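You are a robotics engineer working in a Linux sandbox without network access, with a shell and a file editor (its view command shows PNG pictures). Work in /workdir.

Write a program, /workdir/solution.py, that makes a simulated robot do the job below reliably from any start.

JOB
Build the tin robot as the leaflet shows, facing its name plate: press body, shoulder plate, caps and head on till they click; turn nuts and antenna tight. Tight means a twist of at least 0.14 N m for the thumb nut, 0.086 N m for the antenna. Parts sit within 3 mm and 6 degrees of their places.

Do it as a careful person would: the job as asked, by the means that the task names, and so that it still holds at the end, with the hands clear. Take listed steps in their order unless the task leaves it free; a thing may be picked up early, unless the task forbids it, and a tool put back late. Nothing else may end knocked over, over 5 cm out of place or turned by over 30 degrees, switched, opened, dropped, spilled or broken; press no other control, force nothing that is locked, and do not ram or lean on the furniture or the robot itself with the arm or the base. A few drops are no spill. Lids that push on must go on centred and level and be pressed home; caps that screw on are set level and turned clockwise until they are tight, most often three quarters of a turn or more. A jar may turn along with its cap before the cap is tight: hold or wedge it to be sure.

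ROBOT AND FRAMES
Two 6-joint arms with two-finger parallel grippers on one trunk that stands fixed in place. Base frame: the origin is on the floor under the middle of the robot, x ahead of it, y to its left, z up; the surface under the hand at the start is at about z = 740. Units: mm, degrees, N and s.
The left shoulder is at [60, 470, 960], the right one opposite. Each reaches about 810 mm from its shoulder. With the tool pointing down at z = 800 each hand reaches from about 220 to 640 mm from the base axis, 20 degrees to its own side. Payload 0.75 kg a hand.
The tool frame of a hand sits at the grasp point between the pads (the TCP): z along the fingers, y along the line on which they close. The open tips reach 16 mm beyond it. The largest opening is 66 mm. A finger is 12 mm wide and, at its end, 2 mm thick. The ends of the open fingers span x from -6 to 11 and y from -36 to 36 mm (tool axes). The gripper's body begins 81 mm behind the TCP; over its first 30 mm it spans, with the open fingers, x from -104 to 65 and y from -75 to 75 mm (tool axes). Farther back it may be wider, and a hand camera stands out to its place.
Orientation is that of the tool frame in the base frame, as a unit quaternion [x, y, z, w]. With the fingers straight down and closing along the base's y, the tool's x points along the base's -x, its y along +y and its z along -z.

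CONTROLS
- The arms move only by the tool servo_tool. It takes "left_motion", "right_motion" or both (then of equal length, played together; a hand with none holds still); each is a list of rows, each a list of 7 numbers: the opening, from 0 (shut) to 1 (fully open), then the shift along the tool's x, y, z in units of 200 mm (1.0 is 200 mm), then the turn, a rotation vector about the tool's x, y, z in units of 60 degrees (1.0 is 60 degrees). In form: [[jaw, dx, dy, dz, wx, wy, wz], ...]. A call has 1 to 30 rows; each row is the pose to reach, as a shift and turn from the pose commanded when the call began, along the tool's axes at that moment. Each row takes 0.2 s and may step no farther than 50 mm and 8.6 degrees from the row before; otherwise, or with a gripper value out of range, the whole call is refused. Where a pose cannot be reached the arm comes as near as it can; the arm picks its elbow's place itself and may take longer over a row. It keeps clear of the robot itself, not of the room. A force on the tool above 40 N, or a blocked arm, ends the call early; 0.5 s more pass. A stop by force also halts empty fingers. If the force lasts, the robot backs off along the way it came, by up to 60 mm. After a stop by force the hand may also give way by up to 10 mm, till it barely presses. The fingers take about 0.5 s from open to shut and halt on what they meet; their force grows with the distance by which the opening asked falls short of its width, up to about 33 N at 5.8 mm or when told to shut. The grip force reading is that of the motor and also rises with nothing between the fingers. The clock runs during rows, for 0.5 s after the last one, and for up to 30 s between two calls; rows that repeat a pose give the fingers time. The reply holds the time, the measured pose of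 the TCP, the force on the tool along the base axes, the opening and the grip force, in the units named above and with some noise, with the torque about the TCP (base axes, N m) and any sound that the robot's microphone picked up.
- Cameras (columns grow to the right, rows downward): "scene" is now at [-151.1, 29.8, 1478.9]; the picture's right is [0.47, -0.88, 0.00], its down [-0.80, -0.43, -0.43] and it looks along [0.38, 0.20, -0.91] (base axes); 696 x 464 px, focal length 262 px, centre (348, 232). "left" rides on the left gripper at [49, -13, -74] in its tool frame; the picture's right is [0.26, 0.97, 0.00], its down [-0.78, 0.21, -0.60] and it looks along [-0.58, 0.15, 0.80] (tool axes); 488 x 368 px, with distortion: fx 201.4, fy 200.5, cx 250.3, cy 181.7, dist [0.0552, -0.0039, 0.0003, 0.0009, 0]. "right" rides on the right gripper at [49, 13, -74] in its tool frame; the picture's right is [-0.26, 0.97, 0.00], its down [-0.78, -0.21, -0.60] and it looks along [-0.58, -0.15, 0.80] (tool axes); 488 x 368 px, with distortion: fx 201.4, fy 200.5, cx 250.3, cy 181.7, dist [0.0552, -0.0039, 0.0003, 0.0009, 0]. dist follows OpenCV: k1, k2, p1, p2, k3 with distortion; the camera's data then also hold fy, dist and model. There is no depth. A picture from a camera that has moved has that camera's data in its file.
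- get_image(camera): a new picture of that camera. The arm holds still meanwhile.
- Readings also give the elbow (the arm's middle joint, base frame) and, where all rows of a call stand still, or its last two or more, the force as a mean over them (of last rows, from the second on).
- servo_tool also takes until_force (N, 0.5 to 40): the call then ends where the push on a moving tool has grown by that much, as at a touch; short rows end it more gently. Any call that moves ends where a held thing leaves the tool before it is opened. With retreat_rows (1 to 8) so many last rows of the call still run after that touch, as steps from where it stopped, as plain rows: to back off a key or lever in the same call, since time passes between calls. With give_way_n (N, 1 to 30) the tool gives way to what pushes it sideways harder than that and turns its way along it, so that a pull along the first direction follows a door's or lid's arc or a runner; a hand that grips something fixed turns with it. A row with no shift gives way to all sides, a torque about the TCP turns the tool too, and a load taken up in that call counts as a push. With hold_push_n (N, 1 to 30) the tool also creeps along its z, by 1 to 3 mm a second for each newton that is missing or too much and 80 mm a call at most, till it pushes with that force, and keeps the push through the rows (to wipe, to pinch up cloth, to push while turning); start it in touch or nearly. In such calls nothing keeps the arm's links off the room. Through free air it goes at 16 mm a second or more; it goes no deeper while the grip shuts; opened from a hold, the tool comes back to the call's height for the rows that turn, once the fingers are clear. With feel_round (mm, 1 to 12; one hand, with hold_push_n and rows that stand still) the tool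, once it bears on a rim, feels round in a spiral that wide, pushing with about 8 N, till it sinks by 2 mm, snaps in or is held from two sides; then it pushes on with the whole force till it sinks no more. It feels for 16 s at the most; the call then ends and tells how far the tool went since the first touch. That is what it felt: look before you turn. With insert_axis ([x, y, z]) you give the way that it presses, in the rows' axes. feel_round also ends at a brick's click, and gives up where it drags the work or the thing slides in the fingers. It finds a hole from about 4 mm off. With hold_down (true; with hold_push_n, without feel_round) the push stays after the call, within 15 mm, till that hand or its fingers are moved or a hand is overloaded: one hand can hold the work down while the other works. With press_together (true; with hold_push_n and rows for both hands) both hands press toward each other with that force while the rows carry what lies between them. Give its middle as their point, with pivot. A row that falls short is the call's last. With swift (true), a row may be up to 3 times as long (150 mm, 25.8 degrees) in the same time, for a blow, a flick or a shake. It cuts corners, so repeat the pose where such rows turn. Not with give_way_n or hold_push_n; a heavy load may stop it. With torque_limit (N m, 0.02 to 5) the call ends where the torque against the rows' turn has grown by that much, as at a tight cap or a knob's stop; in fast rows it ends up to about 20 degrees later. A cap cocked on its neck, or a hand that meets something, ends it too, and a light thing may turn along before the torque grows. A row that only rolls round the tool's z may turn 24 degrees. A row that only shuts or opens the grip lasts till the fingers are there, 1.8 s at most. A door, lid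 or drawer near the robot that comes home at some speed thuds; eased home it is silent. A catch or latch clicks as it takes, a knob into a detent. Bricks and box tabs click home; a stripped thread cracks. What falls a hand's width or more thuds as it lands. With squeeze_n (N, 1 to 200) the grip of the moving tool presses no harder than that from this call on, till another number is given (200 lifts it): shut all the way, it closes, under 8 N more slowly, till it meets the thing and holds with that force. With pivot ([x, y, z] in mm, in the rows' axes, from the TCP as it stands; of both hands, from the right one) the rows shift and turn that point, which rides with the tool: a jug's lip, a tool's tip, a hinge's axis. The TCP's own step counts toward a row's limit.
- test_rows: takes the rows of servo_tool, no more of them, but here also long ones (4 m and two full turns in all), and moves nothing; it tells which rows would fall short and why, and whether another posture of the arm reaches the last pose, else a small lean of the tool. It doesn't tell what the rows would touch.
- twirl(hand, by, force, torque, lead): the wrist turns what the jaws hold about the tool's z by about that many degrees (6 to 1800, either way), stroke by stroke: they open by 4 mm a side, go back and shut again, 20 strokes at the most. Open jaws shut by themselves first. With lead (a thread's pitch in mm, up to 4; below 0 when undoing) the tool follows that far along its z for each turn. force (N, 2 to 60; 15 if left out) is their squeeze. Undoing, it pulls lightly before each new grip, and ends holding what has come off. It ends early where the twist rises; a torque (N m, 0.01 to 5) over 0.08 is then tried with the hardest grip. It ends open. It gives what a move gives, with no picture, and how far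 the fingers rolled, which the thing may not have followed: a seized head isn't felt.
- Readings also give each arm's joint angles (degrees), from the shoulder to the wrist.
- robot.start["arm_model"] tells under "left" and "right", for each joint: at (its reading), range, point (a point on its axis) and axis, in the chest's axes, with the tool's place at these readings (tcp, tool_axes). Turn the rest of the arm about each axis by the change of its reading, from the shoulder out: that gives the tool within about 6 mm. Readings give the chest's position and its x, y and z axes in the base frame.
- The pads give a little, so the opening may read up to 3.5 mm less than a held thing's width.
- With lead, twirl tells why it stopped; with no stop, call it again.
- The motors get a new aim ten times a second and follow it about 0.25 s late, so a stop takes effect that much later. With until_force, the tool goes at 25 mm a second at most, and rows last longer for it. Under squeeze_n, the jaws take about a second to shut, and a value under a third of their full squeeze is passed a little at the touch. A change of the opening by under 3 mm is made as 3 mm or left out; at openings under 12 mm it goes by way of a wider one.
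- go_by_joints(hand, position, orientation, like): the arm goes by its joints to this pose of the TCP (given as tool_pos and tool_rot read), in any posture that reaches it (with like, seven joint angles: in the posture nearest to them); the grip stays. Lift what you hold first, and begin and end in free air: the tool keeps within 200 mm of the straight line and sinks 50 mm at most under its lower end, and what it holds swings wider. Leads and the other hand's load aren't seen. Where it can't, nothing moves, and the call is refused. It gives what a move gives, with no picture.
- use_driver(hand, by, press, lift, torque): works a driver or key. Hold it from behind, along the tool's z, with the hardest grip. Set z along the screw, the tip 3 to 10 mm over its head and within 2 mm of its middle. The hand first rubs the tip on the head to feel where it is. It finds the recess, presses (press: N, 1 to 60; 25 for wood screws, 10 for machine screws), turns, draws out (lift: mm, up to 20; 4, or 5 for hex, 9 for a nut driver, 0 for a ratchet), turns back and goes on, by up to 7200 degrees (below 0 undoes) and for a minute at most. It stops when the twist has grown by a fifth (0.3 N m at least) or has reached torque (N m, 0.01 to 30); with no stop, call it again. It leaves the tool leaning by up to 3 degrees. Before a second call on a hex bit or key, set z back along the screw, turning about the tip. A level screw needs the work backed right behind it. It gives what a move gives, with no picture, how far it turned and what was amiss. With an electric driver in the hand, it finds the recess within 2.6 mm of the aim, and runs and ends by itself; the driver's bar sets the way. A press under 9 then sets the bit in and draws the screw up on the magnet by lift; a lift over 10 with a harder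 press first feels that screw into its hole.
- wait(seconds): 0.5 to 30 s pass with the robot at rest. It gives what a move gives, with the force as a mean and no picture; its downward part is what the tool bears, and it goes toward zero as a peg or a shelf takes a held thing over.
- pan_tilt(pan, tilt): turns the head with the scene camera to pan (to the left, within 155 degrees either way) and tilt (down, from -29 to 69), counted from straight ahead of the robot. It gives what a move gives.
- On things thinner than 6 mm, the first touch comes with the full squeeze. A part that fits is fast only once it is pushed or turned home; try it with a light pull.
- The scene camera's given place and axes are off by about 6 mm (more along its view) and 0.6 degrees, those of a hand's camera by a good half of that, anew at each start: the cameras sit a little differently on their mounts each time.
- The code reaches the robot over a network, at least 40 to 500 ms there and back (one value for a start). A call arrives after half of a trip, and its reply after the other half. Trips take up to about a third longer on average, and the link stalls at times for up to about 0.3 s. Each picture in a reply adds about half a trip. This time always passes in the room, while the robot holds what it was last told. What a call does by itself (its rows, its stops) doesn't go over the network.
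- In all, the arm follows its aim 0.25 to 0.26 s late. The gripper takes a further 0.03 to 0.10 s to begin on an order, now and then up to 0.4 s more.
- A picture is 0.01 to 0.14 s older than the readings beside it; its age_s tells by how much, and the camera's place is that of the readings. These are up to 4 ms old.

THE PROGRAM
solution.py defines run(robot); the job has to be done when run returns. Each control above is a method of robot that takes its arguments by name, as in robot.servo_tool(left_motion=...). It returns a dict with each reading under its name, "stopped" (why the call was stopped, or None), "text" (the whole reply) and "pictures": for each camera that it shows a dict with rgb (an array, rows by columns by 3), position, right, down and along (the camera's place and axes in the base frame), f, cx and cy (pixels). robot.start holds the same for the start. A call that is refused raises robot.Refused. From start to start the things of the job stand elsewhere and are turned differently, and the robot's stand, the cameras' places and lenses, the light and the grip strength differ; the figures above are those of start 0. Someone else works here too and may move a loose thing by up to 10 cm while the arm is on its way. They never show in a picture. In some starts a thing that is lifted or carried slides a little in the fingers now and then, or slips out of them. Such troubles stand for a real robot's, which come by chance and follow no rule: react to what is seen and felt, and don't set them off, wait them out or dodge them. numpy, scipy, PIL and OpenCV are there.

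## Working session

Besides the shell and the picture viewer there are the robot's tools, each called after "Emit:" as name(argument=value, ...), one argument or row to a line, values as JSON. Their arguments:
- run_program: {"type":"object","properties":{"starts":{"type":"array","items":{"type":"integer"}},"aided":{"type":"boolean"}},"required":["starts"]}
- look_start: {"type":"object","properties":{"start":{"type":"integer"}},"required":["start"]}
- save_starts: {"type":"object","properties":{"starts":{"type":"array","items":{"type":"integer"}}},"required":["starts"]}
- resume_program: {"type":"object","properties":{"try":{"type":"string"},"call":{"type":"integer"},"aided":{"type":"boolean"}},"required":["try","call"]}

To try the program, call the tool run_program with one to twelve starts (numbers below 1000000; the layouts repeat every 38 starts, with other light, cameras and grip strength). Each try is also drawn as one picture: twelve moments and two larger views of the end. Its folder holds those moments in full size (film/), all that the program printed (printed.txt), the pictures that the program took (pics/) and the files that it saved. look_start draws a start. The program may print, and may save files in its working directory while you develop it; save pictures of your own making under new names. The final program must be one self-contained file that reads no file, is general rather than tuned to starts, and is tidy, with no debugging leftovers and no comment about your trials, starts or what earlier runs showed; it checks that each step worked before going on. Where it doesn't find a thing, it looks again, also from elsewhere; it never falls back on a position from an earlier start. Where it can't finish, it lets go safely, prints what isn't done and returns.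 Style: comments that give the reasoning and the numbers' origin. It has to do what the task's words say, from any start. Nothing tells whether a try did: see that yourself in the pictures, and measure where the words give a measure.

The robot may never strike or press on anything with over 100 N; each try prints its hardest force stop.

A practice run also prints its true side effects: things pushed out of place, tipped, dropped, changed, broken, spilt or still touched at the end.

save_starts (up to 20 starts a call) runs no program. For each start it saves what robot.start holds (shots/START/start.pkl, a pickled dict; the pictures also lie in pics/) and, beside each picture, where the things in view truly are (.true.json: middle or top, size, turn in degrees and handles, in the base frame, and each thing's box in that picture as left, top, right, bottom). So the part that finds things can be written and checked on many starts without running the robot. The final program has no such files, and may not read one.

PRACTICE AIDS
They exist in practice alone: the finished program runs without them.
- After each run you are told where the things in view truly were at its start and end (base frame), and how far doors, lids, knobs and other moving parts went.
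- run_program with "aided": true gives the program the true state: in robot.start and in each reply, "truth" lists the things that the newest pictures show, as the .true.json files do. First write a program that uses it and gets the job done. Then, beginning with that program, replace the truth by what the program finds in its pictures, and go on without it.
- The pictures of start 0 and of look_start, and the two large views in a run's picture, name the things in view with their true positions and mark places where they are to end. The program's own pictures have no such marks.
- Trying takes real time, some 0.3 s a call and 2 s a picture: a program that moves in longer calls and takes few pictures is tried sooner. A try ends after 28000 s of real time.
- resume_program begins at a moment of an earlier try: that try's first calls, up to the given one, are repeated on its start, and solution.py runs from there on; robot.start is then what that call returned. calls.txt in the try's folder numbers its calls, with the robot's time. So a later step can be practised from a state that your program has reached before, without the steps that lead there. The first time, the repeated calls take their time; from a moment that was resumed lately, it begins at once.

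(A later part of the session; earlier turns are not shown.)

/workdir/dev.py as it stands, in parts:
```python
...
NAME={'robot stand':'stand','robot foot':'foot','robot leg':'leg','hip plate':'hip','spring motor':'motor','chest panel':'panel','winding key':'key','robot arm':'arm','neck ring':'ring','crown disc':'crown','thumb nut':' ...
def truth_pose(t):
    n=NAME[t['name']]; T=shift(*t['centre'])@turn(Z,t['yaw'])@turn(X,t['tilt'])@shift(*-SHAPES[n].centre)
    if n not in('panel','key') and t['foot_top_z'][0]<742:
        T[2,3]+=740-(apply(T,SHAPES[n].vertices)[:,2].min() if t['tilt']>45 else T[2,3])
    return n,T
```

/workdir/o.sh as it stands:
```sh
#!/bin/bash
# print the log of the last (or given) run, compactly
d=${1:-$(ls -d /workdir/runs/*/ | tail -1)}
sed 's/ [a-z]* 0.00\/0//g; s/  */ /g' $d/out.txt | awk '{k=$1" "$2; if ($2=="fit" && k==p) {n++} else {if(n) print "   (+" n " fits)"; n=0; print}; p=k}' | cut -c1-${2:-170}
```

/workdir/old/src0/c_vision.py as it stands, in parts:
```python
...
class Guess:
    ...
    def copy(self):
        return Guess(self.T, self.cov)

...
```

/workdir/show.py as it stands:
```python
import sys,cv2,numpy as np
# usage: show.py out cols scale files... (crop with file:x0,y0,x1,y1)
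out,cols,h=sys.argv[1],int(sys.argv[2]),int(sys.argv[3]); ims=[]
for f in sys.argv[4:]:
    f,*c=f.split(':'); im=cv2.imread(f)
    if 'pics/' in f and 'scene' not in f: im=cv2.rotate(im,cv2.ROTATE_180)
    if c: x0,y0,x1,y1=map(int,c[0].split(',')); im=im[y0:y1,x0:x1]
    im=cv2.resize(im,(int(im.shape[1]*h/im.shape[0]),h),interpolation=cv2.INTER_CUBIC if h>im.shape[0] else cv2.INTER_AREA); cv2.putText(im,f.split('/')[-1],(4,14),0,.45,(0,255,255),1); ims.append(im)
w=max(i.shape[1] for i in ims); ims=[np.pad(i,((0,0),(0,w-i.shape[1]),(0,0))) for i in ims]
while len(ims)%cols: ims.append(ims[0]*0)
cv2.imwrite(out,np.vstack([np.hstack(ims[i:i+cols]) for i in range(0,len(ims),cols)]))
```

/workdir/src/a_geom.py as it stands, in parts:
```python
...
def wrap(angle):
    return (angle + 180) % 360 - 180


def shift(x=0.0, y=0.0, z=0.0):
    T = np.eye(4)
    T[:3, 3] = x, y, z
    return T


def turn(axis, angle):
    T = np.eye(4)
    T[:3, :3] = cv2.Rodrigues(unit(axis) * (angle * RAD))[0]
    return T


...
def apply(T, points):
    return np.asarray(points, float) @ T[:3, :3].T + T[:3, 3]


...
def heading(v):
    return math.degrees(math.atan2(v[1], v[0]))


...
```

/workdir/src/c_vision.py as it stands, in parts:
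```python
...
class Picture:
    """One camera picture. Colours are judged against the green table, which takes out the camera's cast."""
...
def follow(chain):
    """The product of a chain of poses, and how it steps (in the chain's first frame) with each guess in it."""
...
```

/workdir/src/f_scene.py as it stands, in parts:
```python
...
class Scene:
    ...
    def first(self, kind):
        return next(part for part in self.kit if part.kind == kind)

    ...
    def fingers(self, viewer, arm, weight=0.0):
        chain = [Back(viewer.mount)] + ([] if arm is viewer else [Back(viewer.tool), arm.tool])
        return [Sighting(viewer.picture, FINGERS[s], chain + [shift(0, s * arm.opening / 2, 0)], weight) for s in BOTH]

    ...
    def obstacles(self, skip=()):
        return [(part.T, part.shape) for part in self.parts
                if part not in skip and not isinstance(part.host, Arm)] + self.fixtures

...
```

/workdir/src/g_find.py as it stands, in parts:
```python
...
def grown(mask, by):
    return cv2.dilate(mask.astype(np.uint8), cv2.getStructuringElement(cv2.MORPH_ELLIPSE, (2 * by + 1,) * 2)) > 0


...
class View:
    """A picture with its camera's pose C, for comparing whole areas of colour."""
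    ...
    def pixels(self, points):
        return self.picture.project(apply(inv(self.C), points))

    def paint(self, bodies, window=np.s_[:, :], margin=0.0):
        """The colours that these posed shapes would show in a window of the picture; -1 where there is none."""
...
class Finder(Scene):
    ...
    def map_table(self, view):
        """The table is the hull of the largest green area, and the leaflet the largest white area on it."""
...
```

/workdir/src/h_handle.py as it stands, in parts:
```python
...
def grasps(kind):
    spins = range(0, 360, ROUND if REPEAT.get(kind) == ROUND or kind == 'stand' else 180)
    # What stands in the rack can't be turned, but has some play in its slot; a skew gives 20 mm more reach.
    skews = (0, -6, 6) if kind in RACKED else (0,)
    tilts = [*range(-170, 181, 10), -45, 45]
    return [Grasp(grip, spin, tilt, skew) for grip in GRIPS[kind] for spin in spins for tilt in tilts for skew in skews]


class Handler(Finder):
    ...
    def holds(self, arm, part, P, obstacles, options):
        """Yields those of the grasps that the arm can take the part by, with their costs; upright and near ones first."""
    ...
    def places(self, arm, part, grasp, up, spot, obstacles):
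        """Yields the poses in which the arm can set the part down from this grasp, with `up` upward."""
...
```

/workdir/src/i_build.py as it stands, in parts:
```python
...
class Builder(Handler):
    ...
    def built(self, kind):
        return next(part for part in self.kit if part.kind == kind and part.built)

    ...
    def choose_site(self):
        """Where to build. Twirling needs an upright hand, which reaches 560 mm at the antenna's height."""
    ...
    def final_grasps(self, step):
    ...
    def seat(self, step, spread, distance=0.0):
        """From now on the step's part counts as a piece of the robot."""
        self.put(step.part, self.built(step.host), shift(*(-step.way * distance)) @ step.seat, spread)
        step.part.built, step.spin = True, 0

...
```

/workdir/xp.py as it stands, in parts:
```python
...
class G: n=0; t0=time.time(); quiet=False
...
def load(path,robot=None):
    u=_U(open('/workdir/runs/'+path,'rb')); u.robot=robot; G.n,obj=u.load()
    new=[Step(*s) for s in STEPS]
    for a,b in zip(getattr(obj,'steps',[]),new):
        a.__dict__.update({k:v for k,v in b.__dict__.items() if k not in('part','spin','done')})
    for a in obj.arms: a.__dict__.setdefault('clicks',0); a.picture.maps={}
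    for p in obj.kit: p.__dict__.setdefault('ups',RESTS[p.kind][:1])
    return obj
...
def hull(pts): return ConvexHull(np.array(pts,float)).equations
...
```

```bash
cd /workdir; R=runs/051_start2; ./o.sh $R 130 | grep -A7 "lead \[6[5-9][0-9].* [3-6][0-9]\.\?[0-9]* 752" | head -40; python show.py v/a.png 1 700 $R/pics/007_scene.png:100,60,600,330
```

```text
18 lead [657.67 32.22 752. ] 16 ['stand', 'leg', 'nut', 'nut']
20 CHECKPOINT view real 34
20 blob 2579 [630. 156.] hip z+ 10 g1278 q0.36 l99
20 blob 555 [603. -51.] nut z+ 0 g467 q0.74 l15 | cap z+ -1 g446 q0.72 l-15
20 fit l nut 0.84/36 jump 0.1
20 found nut [605.21 -54.28 747.2 ] [ 0. -0. 1.] -0.68
20 blob 306 [ 584. -142.] antenna y+ 27 g296 q0.43 l203 | antenna y+ -152 g39 q0.06 l-203
20 fit l antenna 0.57/48 jump 0.2
--
160 lead [660.56 33.03 752. ] 12 ['stand', 'leg']
162 CHECKPOINT view real 324
162 fit l antenna 0.57/44 cap 0.85/19 nut 0.82/34 jump 0.7
162 blob 2932 [625. 162.] rack z+ -81 g1171 q0.19 l269 | rack z+ 98 g1113 q0.18 l-269
162 fit l key 0.14/70 rack 0.49/88 jump 0.4
162 blob 234 [682. 43.] 
164 CHECKPOINT view real 327
164 fit l antenna 0.59/51 cap 0.85/17 nut 0.83/49 jump 0.5
--
379 lead [659.75 33.29 752. ] 10 ['leg']
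381 CHECKPOINT view real 755
381 fit l antenna 0.55/45 cap 0.85/18 nut 0.84/34 jump 0.7
381 blob 3289 [624. 162.] 
381 blob 175 [685. 39.] 
383 CHECKPOINT view real 758
383 fit l antenna 0.58/45 cap 0.85/20 nut 0.84/52 jump 0.3
383 blob 396 [685. 35.] 
--
464 lead [659.75 33.29 752. ] 10 ['leg']
466 CHECKPOINT view real 903
466 fit l antenna 0.56/44 cap 0.85/19 nut 0.81/34 jump 0.8
466 blob 3120 [625. 161.] 
466 blob 166 [685. 39.] leg y+ -111 g625 q0.77 l99
468 CHECKPOINT view real 907
468 fit l antenna 0.61/55 cap 0.85/20 nut 0.83/49 jump 0.4
468 blob 384 [684. 37.] 
--
544 lead [659.75 33.29 752. ] 10 ['leg']
546 CHECKPOINT view real 1062
546 fit l antenna 0.58/44 cap 0.09/0 cap 0.85/20 nut 0.82/35 jump 1.2
546 blob 2708 [626. 159.] 
```

View /workdir/v/a.png

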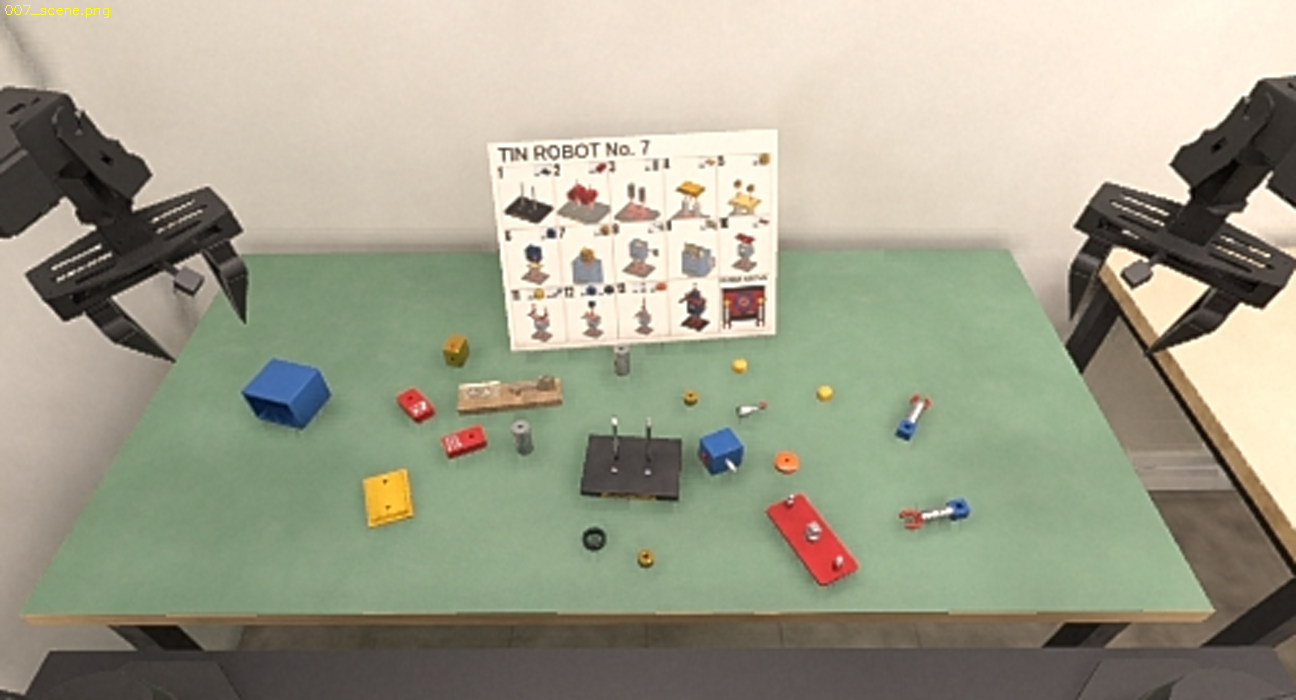

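```bash
cd /workdir; R=runs/051_start2; ./o.sh $R 110 | sed -n '/^379 lead/,/^39[0-9] lead/p' | grep -v "fit\|view"; cat > t5.py <<'E'
import sys
from xp import *
G.quiet=True
run=sys.argv[1]; ims=[]
for n in sys.argv[2:]:
    sc=load('%s/ck_%s.pkl'%(run,n))
    arm=min(sc.arms,key=lambda a:np.linalg.norm(a.T[:2,3]-sc.point[:2]))
    view=View(arm.picture,arm.T@arm.mount.value); fingers=sc.fingers(arm,arm)
    hiding=[(view.C@follow(s.chain)[0],s.shape) for s in fingers]+[f for f in sc.fixtures if f is not sc.UNKNOWN]
    blocked=grown(view.paint(hiding,margin=1.0)>=0,3)
    im=arm.picture.rgb[:,:,::-1].copy(); im2=im.copy(); im2[blocked]=im2[blocked]*.5+(0,0,100); im2[view.green&~blocked]=(0,90,0)
    u=view.pixels(sc.point).round().astype(int)
    c=lambda i:cv2.resize(cv2.rotate(cv2.getRectSubPix(i.astype(np.uint8),(120,120),tuple(map(float,u))),cv2.ROTATE_180),(300,300),interpolation=cv2.INTER_CUBIC)
    ims.append(np.vstack([c(im),c(im2)]))
cv2.imwrite('v/a.png',np.hstack(ims))
E
python t5.py 051_start2 381 383 385 387 389
```

```text
379 lead [659.75 33.29 752. ] 10 ['leg']
381 blob 3289 [624. 162.] 
381 blob 175 [685. 39.] 
383 blob 396 [685. 35.] 
383 lead [586.74 -76.8 752. ] 9 ['leg']
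385 blob 263 [672. 46.] leg z+ 0 g701 q0.67 l99
385 blob 224 [ 420. -191.] antenna y+ -146 g70 q0.27 l6 | antenna y+ -71 g89 q0.31 l-6 | antenna y+ -50 g82 q0
385 lead [ 650.75 -152.85 752. ] 8 ['leg']
388 lead [ 594.1 -273.16 752. ] 7 ['leg']
390 lead [ 526.72 -377.22 752. ] 6 ['leg']Traceback (most recent call last):
  File "/workdir/t5.py", line 6, in <module>
    sc=load('%s/ck_%s.pkl'%(run,n))
  File "/workdir/xp.py", line 77, in load
    u=_U(open('/workdir/runs/'+path,'rb')); u.robot=robot; G.n,obj=u.load()
         ~~~~^^^^^^^^^^^^^^^^^^^^^^^^^^^^
FileNotFoundError: [Errno 2] No such file or directory: '/workdir/runs/051_start2/ck_387.pkl'
```

View /workdir/v/a.png

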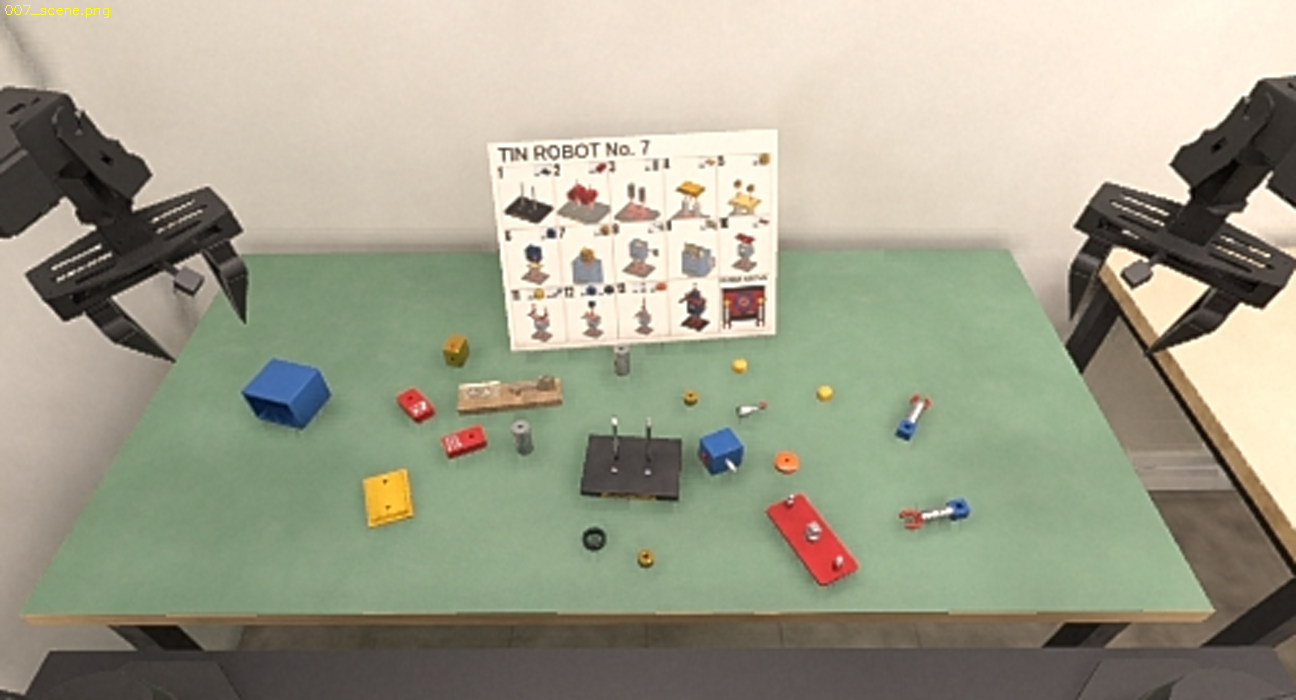

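```bash
cd /workdir; python t5.py 051_start2 20 381 383 && cp v/a.png v/b.png
```

```text
(no output)
```

View /workdir/v/b.png

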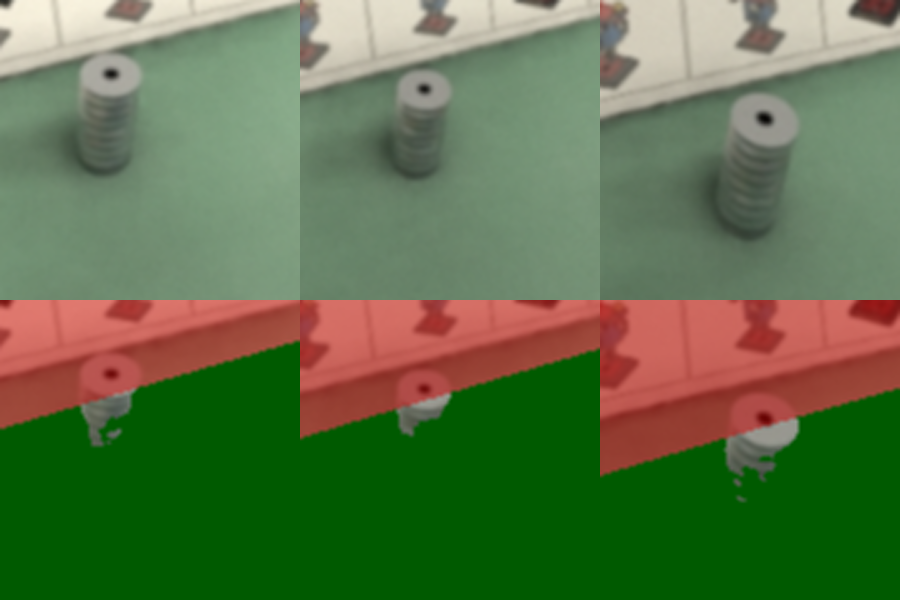

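```bash
cd /workdir; cat hv.py | head -30; python - <<'E'
import json
t=json.load(open('/workdir/shots/1/pics/000_scene.true.json'))
print(t.keys()); print([ (x['name']) for x in t['things']]); print([x for x in t['things'] if x['name'] not in ('robot foot','robot leg')][-3:])
E
./o.sh runs/051_start1 120 | sed -n '/^302 CHECK/,/^372 CHECK/p' | grep -v "fit\|in hand" | cut -c1-90 | awk 'NR%2==0' | head -40
```

```text
# harness over saved views
from xp import *
import glob,re
G.quiet=True
def truths(s):
    st,data=pickle.load(open('/workdir/runs/045_start%d/survey.pkl'%s,'rb'))
    things=[t for d in data for t in (d[3] or [])]
    for c in ('scene','left','right'): things+=json.load(open('/workdir/shots/%d/pics/000_%s.true.json'%(s,c)))['things']
    for f in glob.glob('/workdir/runs/*_start%d/truth.json'%s): things+=json.load(open(f))
    out=[]
    for t in things:
        if t['name'] in NAME:
            n,T=truth_pose(t)
            if not any(n==m and np.linalg.norm(T[:3,3]-U[:3,3])<8 for m,U in out): out.append((n,T))
    key=[T for n,T in out if n=='key']; pan=[T for n,T in out if n=='panel']
    if pan: out.append(('rack',pan[0]@shift(*-np.array(RACKED['panel']))))
    f=sorted(glob.glob('/workdir/runs/049_start%d/ck_*.pkl'%s),key=lambda f:int(re.findall(r'(\d+).pkl',f)[0]))
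    if f:
        have={n for n,_ in out}; out+=[(p.kind,p.T) for p in load(f[-1][len('/workdir/runs/'):]).parts if p.kind not in have and not (p.kind=='cap' and any(n=='nut' and np.linalg.norm(T[:3,3]-p.T[:3,3])<20 for n,T in out))]
    return out
def views(run,s):
    for f in sorted(glob.glob('/workdir/runs/%03d_start%d/ck_*.pkl'%(run,s)),key=lambda f:int(re.findall(r'(\d+).pkl',f)[0])):
        sc=load(f[len('/workdir/runs/'):])
        if sc.point is not None:
            arm=[a for a in sc.arms if not sc.parked(a)][0]
            yield G.n,sc,arm
dict_keys(['time_s', 'things'])
['robot stand', 'robot foot', 'robot leg', 'robot foot', 'robot leg', 'hip plate', 'spring motor', 'chest panel', 'winding key', 'robot arm', 'robot arm', 'neck ring', 'crown disc', 'thumb nut', 'thumb nut', 'robot body']
[{'name': 'thumb nut', 'centre': [359.0, 518.0, 747.0], 'size': [20.0, 20.0, 14.0], 'yaw': 39.0, 'tilt': 0, 'foot_top_z': [740.0, 754.0], 'box': [166, 302, 175, 311]}, {'name': 'thumb nut', 'centre': [635.0, 161.0, 747.0], 'size': [20.0, 20.0, 14.0], 'yaw': 78.0, 'tilt': 0, 'foot_top_z': [740.0, 754.0], 'box': [310, 235, 316, 242]}, {'name': 'robot body', 'centre': [392.0, 399.0, 768.0], 'size': [80.0, 56.0, 72.0], 'yaw': 173.0, 'tilt': 90, 'foot_top_z': [740.0, 796.0], 'box': [193, 274, 236, 313]}]
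308 lined up 18.78 [ 1.4 2.15 0. 0.17 -0.25 0.03] [0.37 0.31 0.44 1.07 0.99 1.12]
312 peck depth -0.3 push 9.4 [ 0.9 0.23 0. 0.13 -0.11 -0.13] [0. 0. 0.]
314 scrub 0.50 depth 5.0 push 0.1 [-0.11 -0.61 0. -0.2 -0.19 -0.04] [-5.7 4.1 0.1]
317 in place 6.53 [ 0.13 0.08 0. -0.36 -0.64 -0.29]
330 stroke 5.11 [-1.23 0.68 -1.86] 19.00 -134.97 0.11 False
342 stroke 3.51 [ 0.88 0.12 -0.78] 18.60 -135.05 0.12 False
354 stroke 1.55 [-0.39 1.17 -1.87] 17.60 -135.37 0.14 False
366 >> servo_tool stopped in row 7 (left hand): the torque grew by the amount asked; the c
368 twist 0.22 62.98 61.95
370 twist 0.32 57.31 55.95
```

```bash
cd /workdir; cat > dry.py <<'E'
from xp import *
G.quiet=True
class Stub:
    class Refused(Exception): pass
    def __init__(s,start): s.start=start
def layout(s):
    things=[]
    for c in ('scene','left','right'): things+=json.load(open('/workdir/shots/%d/pics/000_%s.true.json'%(s,c)))['things']
    if os.path.exists('/workdir/lay/%d.json'%s): things+=json.load(open('/workdir/lay/%d.json'%s))
    out=[]
    for t in things:
        if t['name'] in NAME:
            n,T=truth_pose(t)
            if not any(n==m and np.linalg.norm(T[:3,3]-U[:3,3])<8 for m,U in out): out.append((n,T))
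    return out
def world(s):
    sc=Job(Stub(pickle.load(open('/workdir/shots/%d/start.pkl'%s,'rb'))))
    L=layout(s); d=dict(L)
    if 'key' in d and 'panel' in d:
        v=d['key'][:3,3]-d['panel'][:3,3]; R=shift(*d['panel'][:2,3],740)@turn(Z,heading(v))@shift(39.5); L.append(('rack',R))
    for n,T in L:
        if n not in RACKED:
            sc.lay(next(p for p in sc.kit if p.kind==n and not p.guess),T)
    p=Picture(sc.robot.start['pictures']['scene']); v=View(p,p.read)
    try: sc.map_table(v)
    except Exception as e: print('map',e)
    front=-sc.table[np.argmin(sc.table[:,0]),2]/sc.table[:,0].min()
    sc.table=hull([(front,-620),(front,790),(front+700,790),(front+700,-620)])
    return sc
def build_to(sc,k):
    st=sc.built('stand'); site=sc.choose_site()
    if np.linalg.norm(site-st.T[:2,3])>=25: sc.lay(st,shift(*(site-st.T[:2,3]))@st.T)
    for step in sc.steps[:k]:
        step.part=next(p for p in sc.kit if p.kind==step.kind and not p.built); sc.seat(step,[.1]*6); step.done=True
if __name__=='__main__':
  for s in map(int,sys.argv[1:]):
    sc=world(s); o=[]
    if not sc.first('rack').guess or not sc.first('stand').guess: print(s,'no rack/stand'); continue
    build_to(sc,9)
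    for k in (9,10):
        step=sc.steps[k]; p=step.part=sc.first(step.kind); f=sc.final_grasps(step)
        H=list(sc.holds(sc.left,p,p.T,sc.obstacles([p,p.host]),f)); A=list(sc.holds(sc.left,p,p.T,sc.obstacles([p,p.host]),grasps(p.kind)))
        d=p.centre-sc.left.linkage.shoulder
        o.append('%s r%d a%d fin%d hold%d %s all%d'%(p.kind,np.hypot(*d[:2]),wrap(heading(p.T[:3,0])-heading(d)),len(f),len(H),sorted({(g.tilt*(1 if g.spin==0 else -1),g.skew) for c,g in H},key=lambda t:abs(t[0])+abs(t[1]))[:2],len(A)))
        sc.seat(step,[.1]*6)
    print(s,'st',int(heading(sc.built('stand').T[:3,0])),' | '.join(o),flush=True)
E
(python dry.py $(seq 0 18) > v/d1.txt 2>&1 &  python dry.py $(seq 19 37) > v/d2.txt 2>&1; wait); cat v/d1.txt v/d2.txt
```

```text
0 st 48 key r530 a-76 fin30 hold28 [(0, 0), (0, -6)] all48 | panel r518 a-84 fin42 hold42 [(0, 0), (0, -6)] all78
1 st -176 key r626 a-62 fin30 hold0 [] all6 | panel r595 a-68 fin42 hold20 [(0, 0), (0, -6)] all38
2 st -94 key r626 a-53 fin30 hold0 [] all11 | panel r586 a-59 fin42 hold24 [(0, 0), (0, -6)] all42
3 st -38 key r597 a-50 fin3 hold2 [(-10, 0), (-10, -6)] all23 | panel r553 a-56 fin18 hold15 [(0, 0), (0, -6)] all48
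4 st 88 key r596 a-70 fin30 hold6 [(0, -6), (0, 6)] all18 | panel r575 a-76 fin42 hold29 [(0, 0), (0, -6)] all45
5 st -86 key r543 a-38 fin6 hold6 [(-10, 0), (-10, -6)] all34 | panel r487 a-43 fin39 hold39 [(0, 0), (0, -6)] all59
6 st -13 key r497 a-64 fin24 hold24 [(0, 0), (0, -6)] all50 | panel r469 a-72 fin42 hold42 [(0, 0), (0, -6)] all66
7 st -94 key r603 a-79 fin24 hold4 [(0, -6), (0, 6)] all9 | panel r594 a-86 fin42 hold16 [(0, 0), (0, -6)] all16
8 st -177 key r511 a-73 fin30 hold18 [(0, 0), (0, -6)] all36 | panel r495 a-81 fin36 hold36 [(0, 0), (0, -6)] all74
9 st -25 key r544 a-62 fin12 hold9 [(0, 0), (0, -6)] all37 | panel r514 a-69 fin42 hold42 [(0, 0), (0, -6)] all66
10 st -90 key r575 a-68 fin30 hold12 [(0, 0), (0, -6)] all30 | panel r552 a-75 fin42 hold38 [(0, 0), (0, -6)] all56
11 st -89 key r555 a-66 fin15 hold14 [(0, 0), (0, -6)] all36 | panel r531 a-73 fin42 hold41 [(0, 0), (0, -6)] all64
12 st -54 key r591 a-60 fin21 hold6 [(0, -6), (0, 6)] all24 | panel r558 a-66 fin42 hold32 [(0, 0), (0, -6)] all50
13 st 90 key r564 a-54 fin30 hold13 [(0, 0), (0, -6)] all31 | panel r525 a-61 fin42 hold40 [(0, 0), (0, -6)] all58
14 st 89 key r492 a-43 fin30 hold26 [(0, 0), (0, -6)] all44 | panel r442 a-50 fin42 hold42 [(0, 0), (0, -6)] all76
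15 st 9 key r565 a-53 fin18 hold6 [(0, 0), (0, -6)] all6 | panel r525 a-60 fin42 hold2 [(-30, -6), (-30, 6)] all20
16 st 3 key r516 a-58 fin18 hold16 [(0, 0), (0, -6)] all37 | panel r481 a-65 fin42 hold42 [(0, 0), (0, -6)] all69
17 st 156 key r471 a-66 fin30 hold12 [(0, 0), (0, -6)] all30 | panel r447 a-74 fin36 hold36 [(0, 0), (0, -6)] all67
18 st -82 key r596 a-65 fin30 hold6 [(0, -6), (0, 6)] all22 | panel r570 a-72 fin42 hold30 [(0, 0), (0, -6)] all48
19 st -89 key r580 a-70 fin24 hold10 [(0, 0), (0, -6)] all28 | panel r560 a-77 fin42 hold36 [(0, 0), (0, -6)] all54
20 st -173 key r523 a-72 fin30 hold23 [(0, 0), (0, -6)] all28 | panel r506 a-80 fin42 hold30 [(0, 0), (0, -6)] all52
21 st -89 key r598 a-79 fin18 hold6 [(0, -6), (0, 6)] all14 | panel r589 a-86 fin42 hold22 [(0, 0), (0, -6)] all24
22 st -20 key r551 a-62 fin24 hold18 [(0, 0), (0, -6)] all36 | panel r522 a-69 fin42 hold41 [(0, 0), (0, -6)] all62
23 st -100 key r546 a-71 fin30 hold24 [(0, 0), (0, -6)] all42 | panel r527 a-79 fin42 hold42 [(0, 0), (0, -6)] all70
24 st -84 key r498 a-40 fin18 hold12 [(0, 0), (0, -6)] all29 | panel r445 a-46 fin42 hold36 [(0, 0), (0, -6)] all60
25 st -89 key r521 a-51 fin30 hold22 [(0, 0), (0, -6)] all40 | panel r479 a-58 fin42 hold42 [(0, 0), (0, -6)] all68
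26 st 178 key r577 a-69 fin30 hold12 [(0, 0), (0, -6)] all30 | panel r555 a-76 fin42 hold37 [(0, 0), (0, -6)] all55
27 st -139 key r528 a-76 fin30 hold28 [(0, 0), (0, -6)] all49 | panel r515 a-84 fin42 hold42 [(0, 0), (0, -6)] all78
28 st 126 key r548 a-65 fin30 hold19 [(0, 0), (0, -6)] all37 | panel r521 a-72 fin42 hold42 [(0, 0), (0, -6)] all66
29 st -89 key r510 a-110 fin18 hold18 [(0, 0), (0, -6)] all48 | panel r541 a-118 fin42 hold36 [(0, 0), (0, -6)] all54
30 st 92 key r608 a-59 fin30 hold2 [(-10, -6), (-10, 6)] all17 | panel r574 a-66 fin42 hold29 [(0, 0), (0, -6)] all47
31 st -89 key r572 a-63 fin21 hold12 [(0, 0), (0, -6)] all30 | panel r543 a-70 fin42 hold37 [(0, 0), (0, -6)] all55
32 st 178 key r519 a-75 fin30 hold6 [(0, -6), (0, 6)] all24 | panel r505 a-83 fin42 hold39 [(0, 0), (0, -6)] all60
33 st -3 key r422 a-87 fin12 hold12 [(0, 0), (0, -6)] all41 | panel r426 a-97 fin36 hold36 [(0, 0), (0, -6)] all78
34 st 105 key r595 a-63 fin30 hold6 [(0, -6), (0, 6)] all22 | panel r565 a-69 fin39 hold27 [(0, 0), (0, -6)] all48
35 st -89 key r451 a-83 fin15 hold15 [(0, 0), (0, -6)] all57 | panel r448 a-92 fin42 hold42 [(0, 0), (0, -6)] all78
36 st 61 key r566 a-60 fin30 hold7 [(0, 0), (-10, 0)] all25 | panel r534 a-67 fin42 hold38 [(0, 0), (0, -6)] all56
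37 st -163 key r410 a-74 fin30 hold12 [(0, 0), (0, -6)] all30 | panel r397 a-84 fin42 hold42 [(0, 0), (0, -6)] all67
```

```bash
cd /workdir; grep -h "NOT IN" runs/051*/out.txt; for k in foot leg hip body motor key panel shoulder arm cap ring head crown; do grep -h " placed $k" runs/051*/out.txt | head -3 | sed 's/  */ /g' | cut -d' ' -f3- ; done; python - <<'E'
from xp import *
F=json.load(open('runs/051_start0/final.json')); st=[truth_pose(t)[1] for t in F if t['name']=='robot stand'][0]
seen=[]
for t in F:
    if t['name'] in NAME:
        print(t['name'],apply(inv(st),t['centre']).round(1),wrap(t['yaw']-heading(st[:3,0])).round(),t['tilt'],end=' | ')
E
```

```text
586 NOT IN PLACE arm
foot 0.81 0.13 [ 0.43 0.09 0. 0.03 -0.21 -0.58]
foot 0.78 0.22 [-0.21 0.31 0. -0.16 -0.4 0.15]
foot 0.77 0.37 [-0.28 0.75 0. -0.08 0.61 0.38]
leg 0.76 0.13 [-0.87 -0.45 0. -0.28 0.42 -0.48]
leg 0.76 0.11 [-0.45 -0.98 0. -0.55 0.24 -0.08]
leg 0.69 0.19 [ 0.08 -0.09 0. 0.09 0.02 -0.01]
hip 0.79 0.47 [ 0.69 -0.06 0. 0.04 -0.27 -0.21]
hip 0.79 0.79 [ 0.17 0.16 0. 0.16 0.15 -0.11]
hip 0.79 1.01 [ 0.92 0.2 0. -0.11 -0.43 -0.38]
body 0.82 -0.09 [ 0. -0.27 0. -0.02 0.16 -0.06]
body 0.83 -0.05 [ 0.1 -0.1 0. 0.45 -0.15 0.06]
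body 0.81 -0.28 [-0.09 0.24 0. -0.13 0.15 0.16]
motor 0.79 0.87 [-0.04 -0.04 0. 0.06 -0.05 0.33]
motor 0.73 0.24 [-0.6 -0.15 0. 0.07 -0.14 -0.07]
motor 0.77 0.04 [0.43 0.08 0. 0.07 0.08 0.04]
key 0.79 -0.03 [ 0. 0.33 -0.46 -0.12 0.08 0.07]
panel 0.86 -0.30 [ 0.03 -0.15 0. 0.05 0.05 0.21]
shoulder 0.74 0.24 [ 0.49 -0.09 0. -0.18 0.07 0.35]
arm 0.78 0.47 [ 1.15 -0.13 0. 0.51 0.08 -0.23]
arm 0.74 2.68 [-0.58 -0.09 0. 2.16 0.45 0.34]
cap 0.86 0.60 [ 0.58 0.26 0. -0.12 -0.05 -0.06]
cap 0.85 0.48 [-0.83 -0.16 0. -0.01 0.06 0.01]
ring 0.68 -0.26 [-0.03 0.2 0. 0.07 -0.08 -0.33]
head 0.79 0.43 [-0.05 0.09 0. 0.36 0.15 0.26]
head 0.60 0.27 [-0.01 -0.02 0. 0.05 0.24 -0.01]
head 0.76 0.29 [ 0.02 -0.32 0. 0.06 0.24 -4.11]
crown 0.84 -0.02 [-0.08 0.8 0. 0.08 -0.01 -0.19]Traceback (most recent call last):
  File "<stdin>", line 6, in <module>
AttributeError: 'float' object has no attribute 'round'
```

```bash
cd /workdir; cat > fin.py <<'E'
from xp import *
def check(d):
    "errors of the built robot from final.json: worst part by distance and by angle"
    F=json.load(open(d+'/final.json')); st=[truth_pose(t)[1] for t in F if t['name']=='robot stand']
    if not st: return 'no stand'
    st=st[0]; places={'stand':st}; out=[]
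    for k,h,seat,*_ in STEPS:
        G_=places[k]=places[h]@shift(*seat); c=apply(G_,SHAPES[k].centre)
        C=[t for t in F if NAME.get(t['name'])==k]
        if not C: out.append((k,None,None,None)); continue
        t=min(C,key=lambda t:np.linalg.norm(t['centre']-c)); e=(t['centre']-c)@st[:3,:3]; rep=REPEAT.get(k,360)
        a=0 if rep==ROUND else wrap((t['yaw']-heading(st[:3,0]))*360/rep)*rep/360
        out.append((k,e,a,t['tilt']))
    return out
if __name__=='__main__':
  for d in sys.argv[2:]:
    o=check(d)
    print(d[-11:].strip('/'),o if isinstance(o,str) else ' | '.join('%s unseen'%k if e is None else '%s %s y%d t%d'%(k,e.round(1),a,t) for k,e,a,t in o if e is None or np.linalg.norm(e)>float(sys.argv[1]) or abs(a)>2.5 or t>2.5))
E
python fin.py 0 runs/051_start0; ./o.sh runs/051_start0 | grep -B14 "NOT IN" | cut -c1-120; R=runs/051_start0; python show.py v/a.png 2 420 $R/ov_0586r.jpg:250,250,750,650 $R/ov_0586l.jpg:250,250,750,650
```

```text
051_start0 foot [-0.1  0.   0. ] y0 t0 | foot [-0.2  1.3  0. ] y0 t0 | leg [-0.4  0.4  0.2] y0 t0 | leg [-44.4   0.4   0.2] y0 t0 | hip unseen | nut unseen | nut unseen | body [ 0.1 -0.3  0.5] y0 t0 | motor unseen | key [ 1.5 -1.2 -0.8] y0 t3 | panel [ 0.2  0.8 -1.1] y0 t0 | shoulder [ 0.2 -0.3  1. ] y0 t0 | arm [ 0.8 -0.9  1. ] y0 t1 | arm [-1.3 -1.6  1. ] y0 t1 | cap [1.3 0.  1.3] y0 t0 | cap [-0.9 -0.7  1.3] y0 t0 | ring [ 0.2 -0.3  0.5] y0 t0 | head [ 0.2 -0.3  1.5] y-2 t2 | crown [ 0.2 -0.3  1.3] y0 t2 | antenna [ 0.1 -1.8  1.3] y0 t2
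572 fit l arm 0.70/103 shoulder 0.74/177 stand 0.81/37 body 0.81/15 key 0.52/12 jump 1.5
572 in hand [-0.1 0.24 0.86 -0.02 0.06 -0.66] 19.80
576 fit lr arm 0.72/138 shoulder 0.71/403 stand 0.82/61 body 0.81/25 key 0.57/15 jump 1.9
576 in hand [-0.18 0.26 0.72 0.16 0.18 -0.57] 19.80
576 lined up 30.42 [ 1.03 0.17 0. 0.41 -0.06 0.27] [0.23 0.19 0.28 0.4 0.7 0.19]
577 peck depth 4.7 push 1.8 [-1.61 -1.32 0. -0.14 0.2 -0.05] [0. 0. 0.]
578 peck depth -0.3 push 12.6 [-1.31 -2.64 0. -0.31 0. -0.27] [0. 0. 0.]
579 peck depth 3.8 push 1.7 [-2.35 -0.52 0. -0.25 0.25 -0.15] [0.65 0.8 0. ]
580 slid -1.50 -0.30 [-2.36 -1.2 0. -0.22 0.16 -0.15] 3.89
582 fit lr arm 0.72/130 shoulder 0.66/397 stand 0.80/66 hip 0.05/0 body 0.83/59 key 0.41/15 jump 1.8
582 in hand [-0.23 0.3 0.57 0.1 0.52 -0.49] 19.80
582 in place 0.12 [-0.43 -0.67 0. -0.15 0.47 0.03]
586 fit lr arm 0.74/145 shoulder 0.73/384 stand 0.82/61 body 0.84/20 key 0.51/16 jump 3.6
586 placed arm 0.74 2.68 [-0.58 -0.09 0. 2.16 0.45 0.34]
586 NOT IN PLACE arm
```

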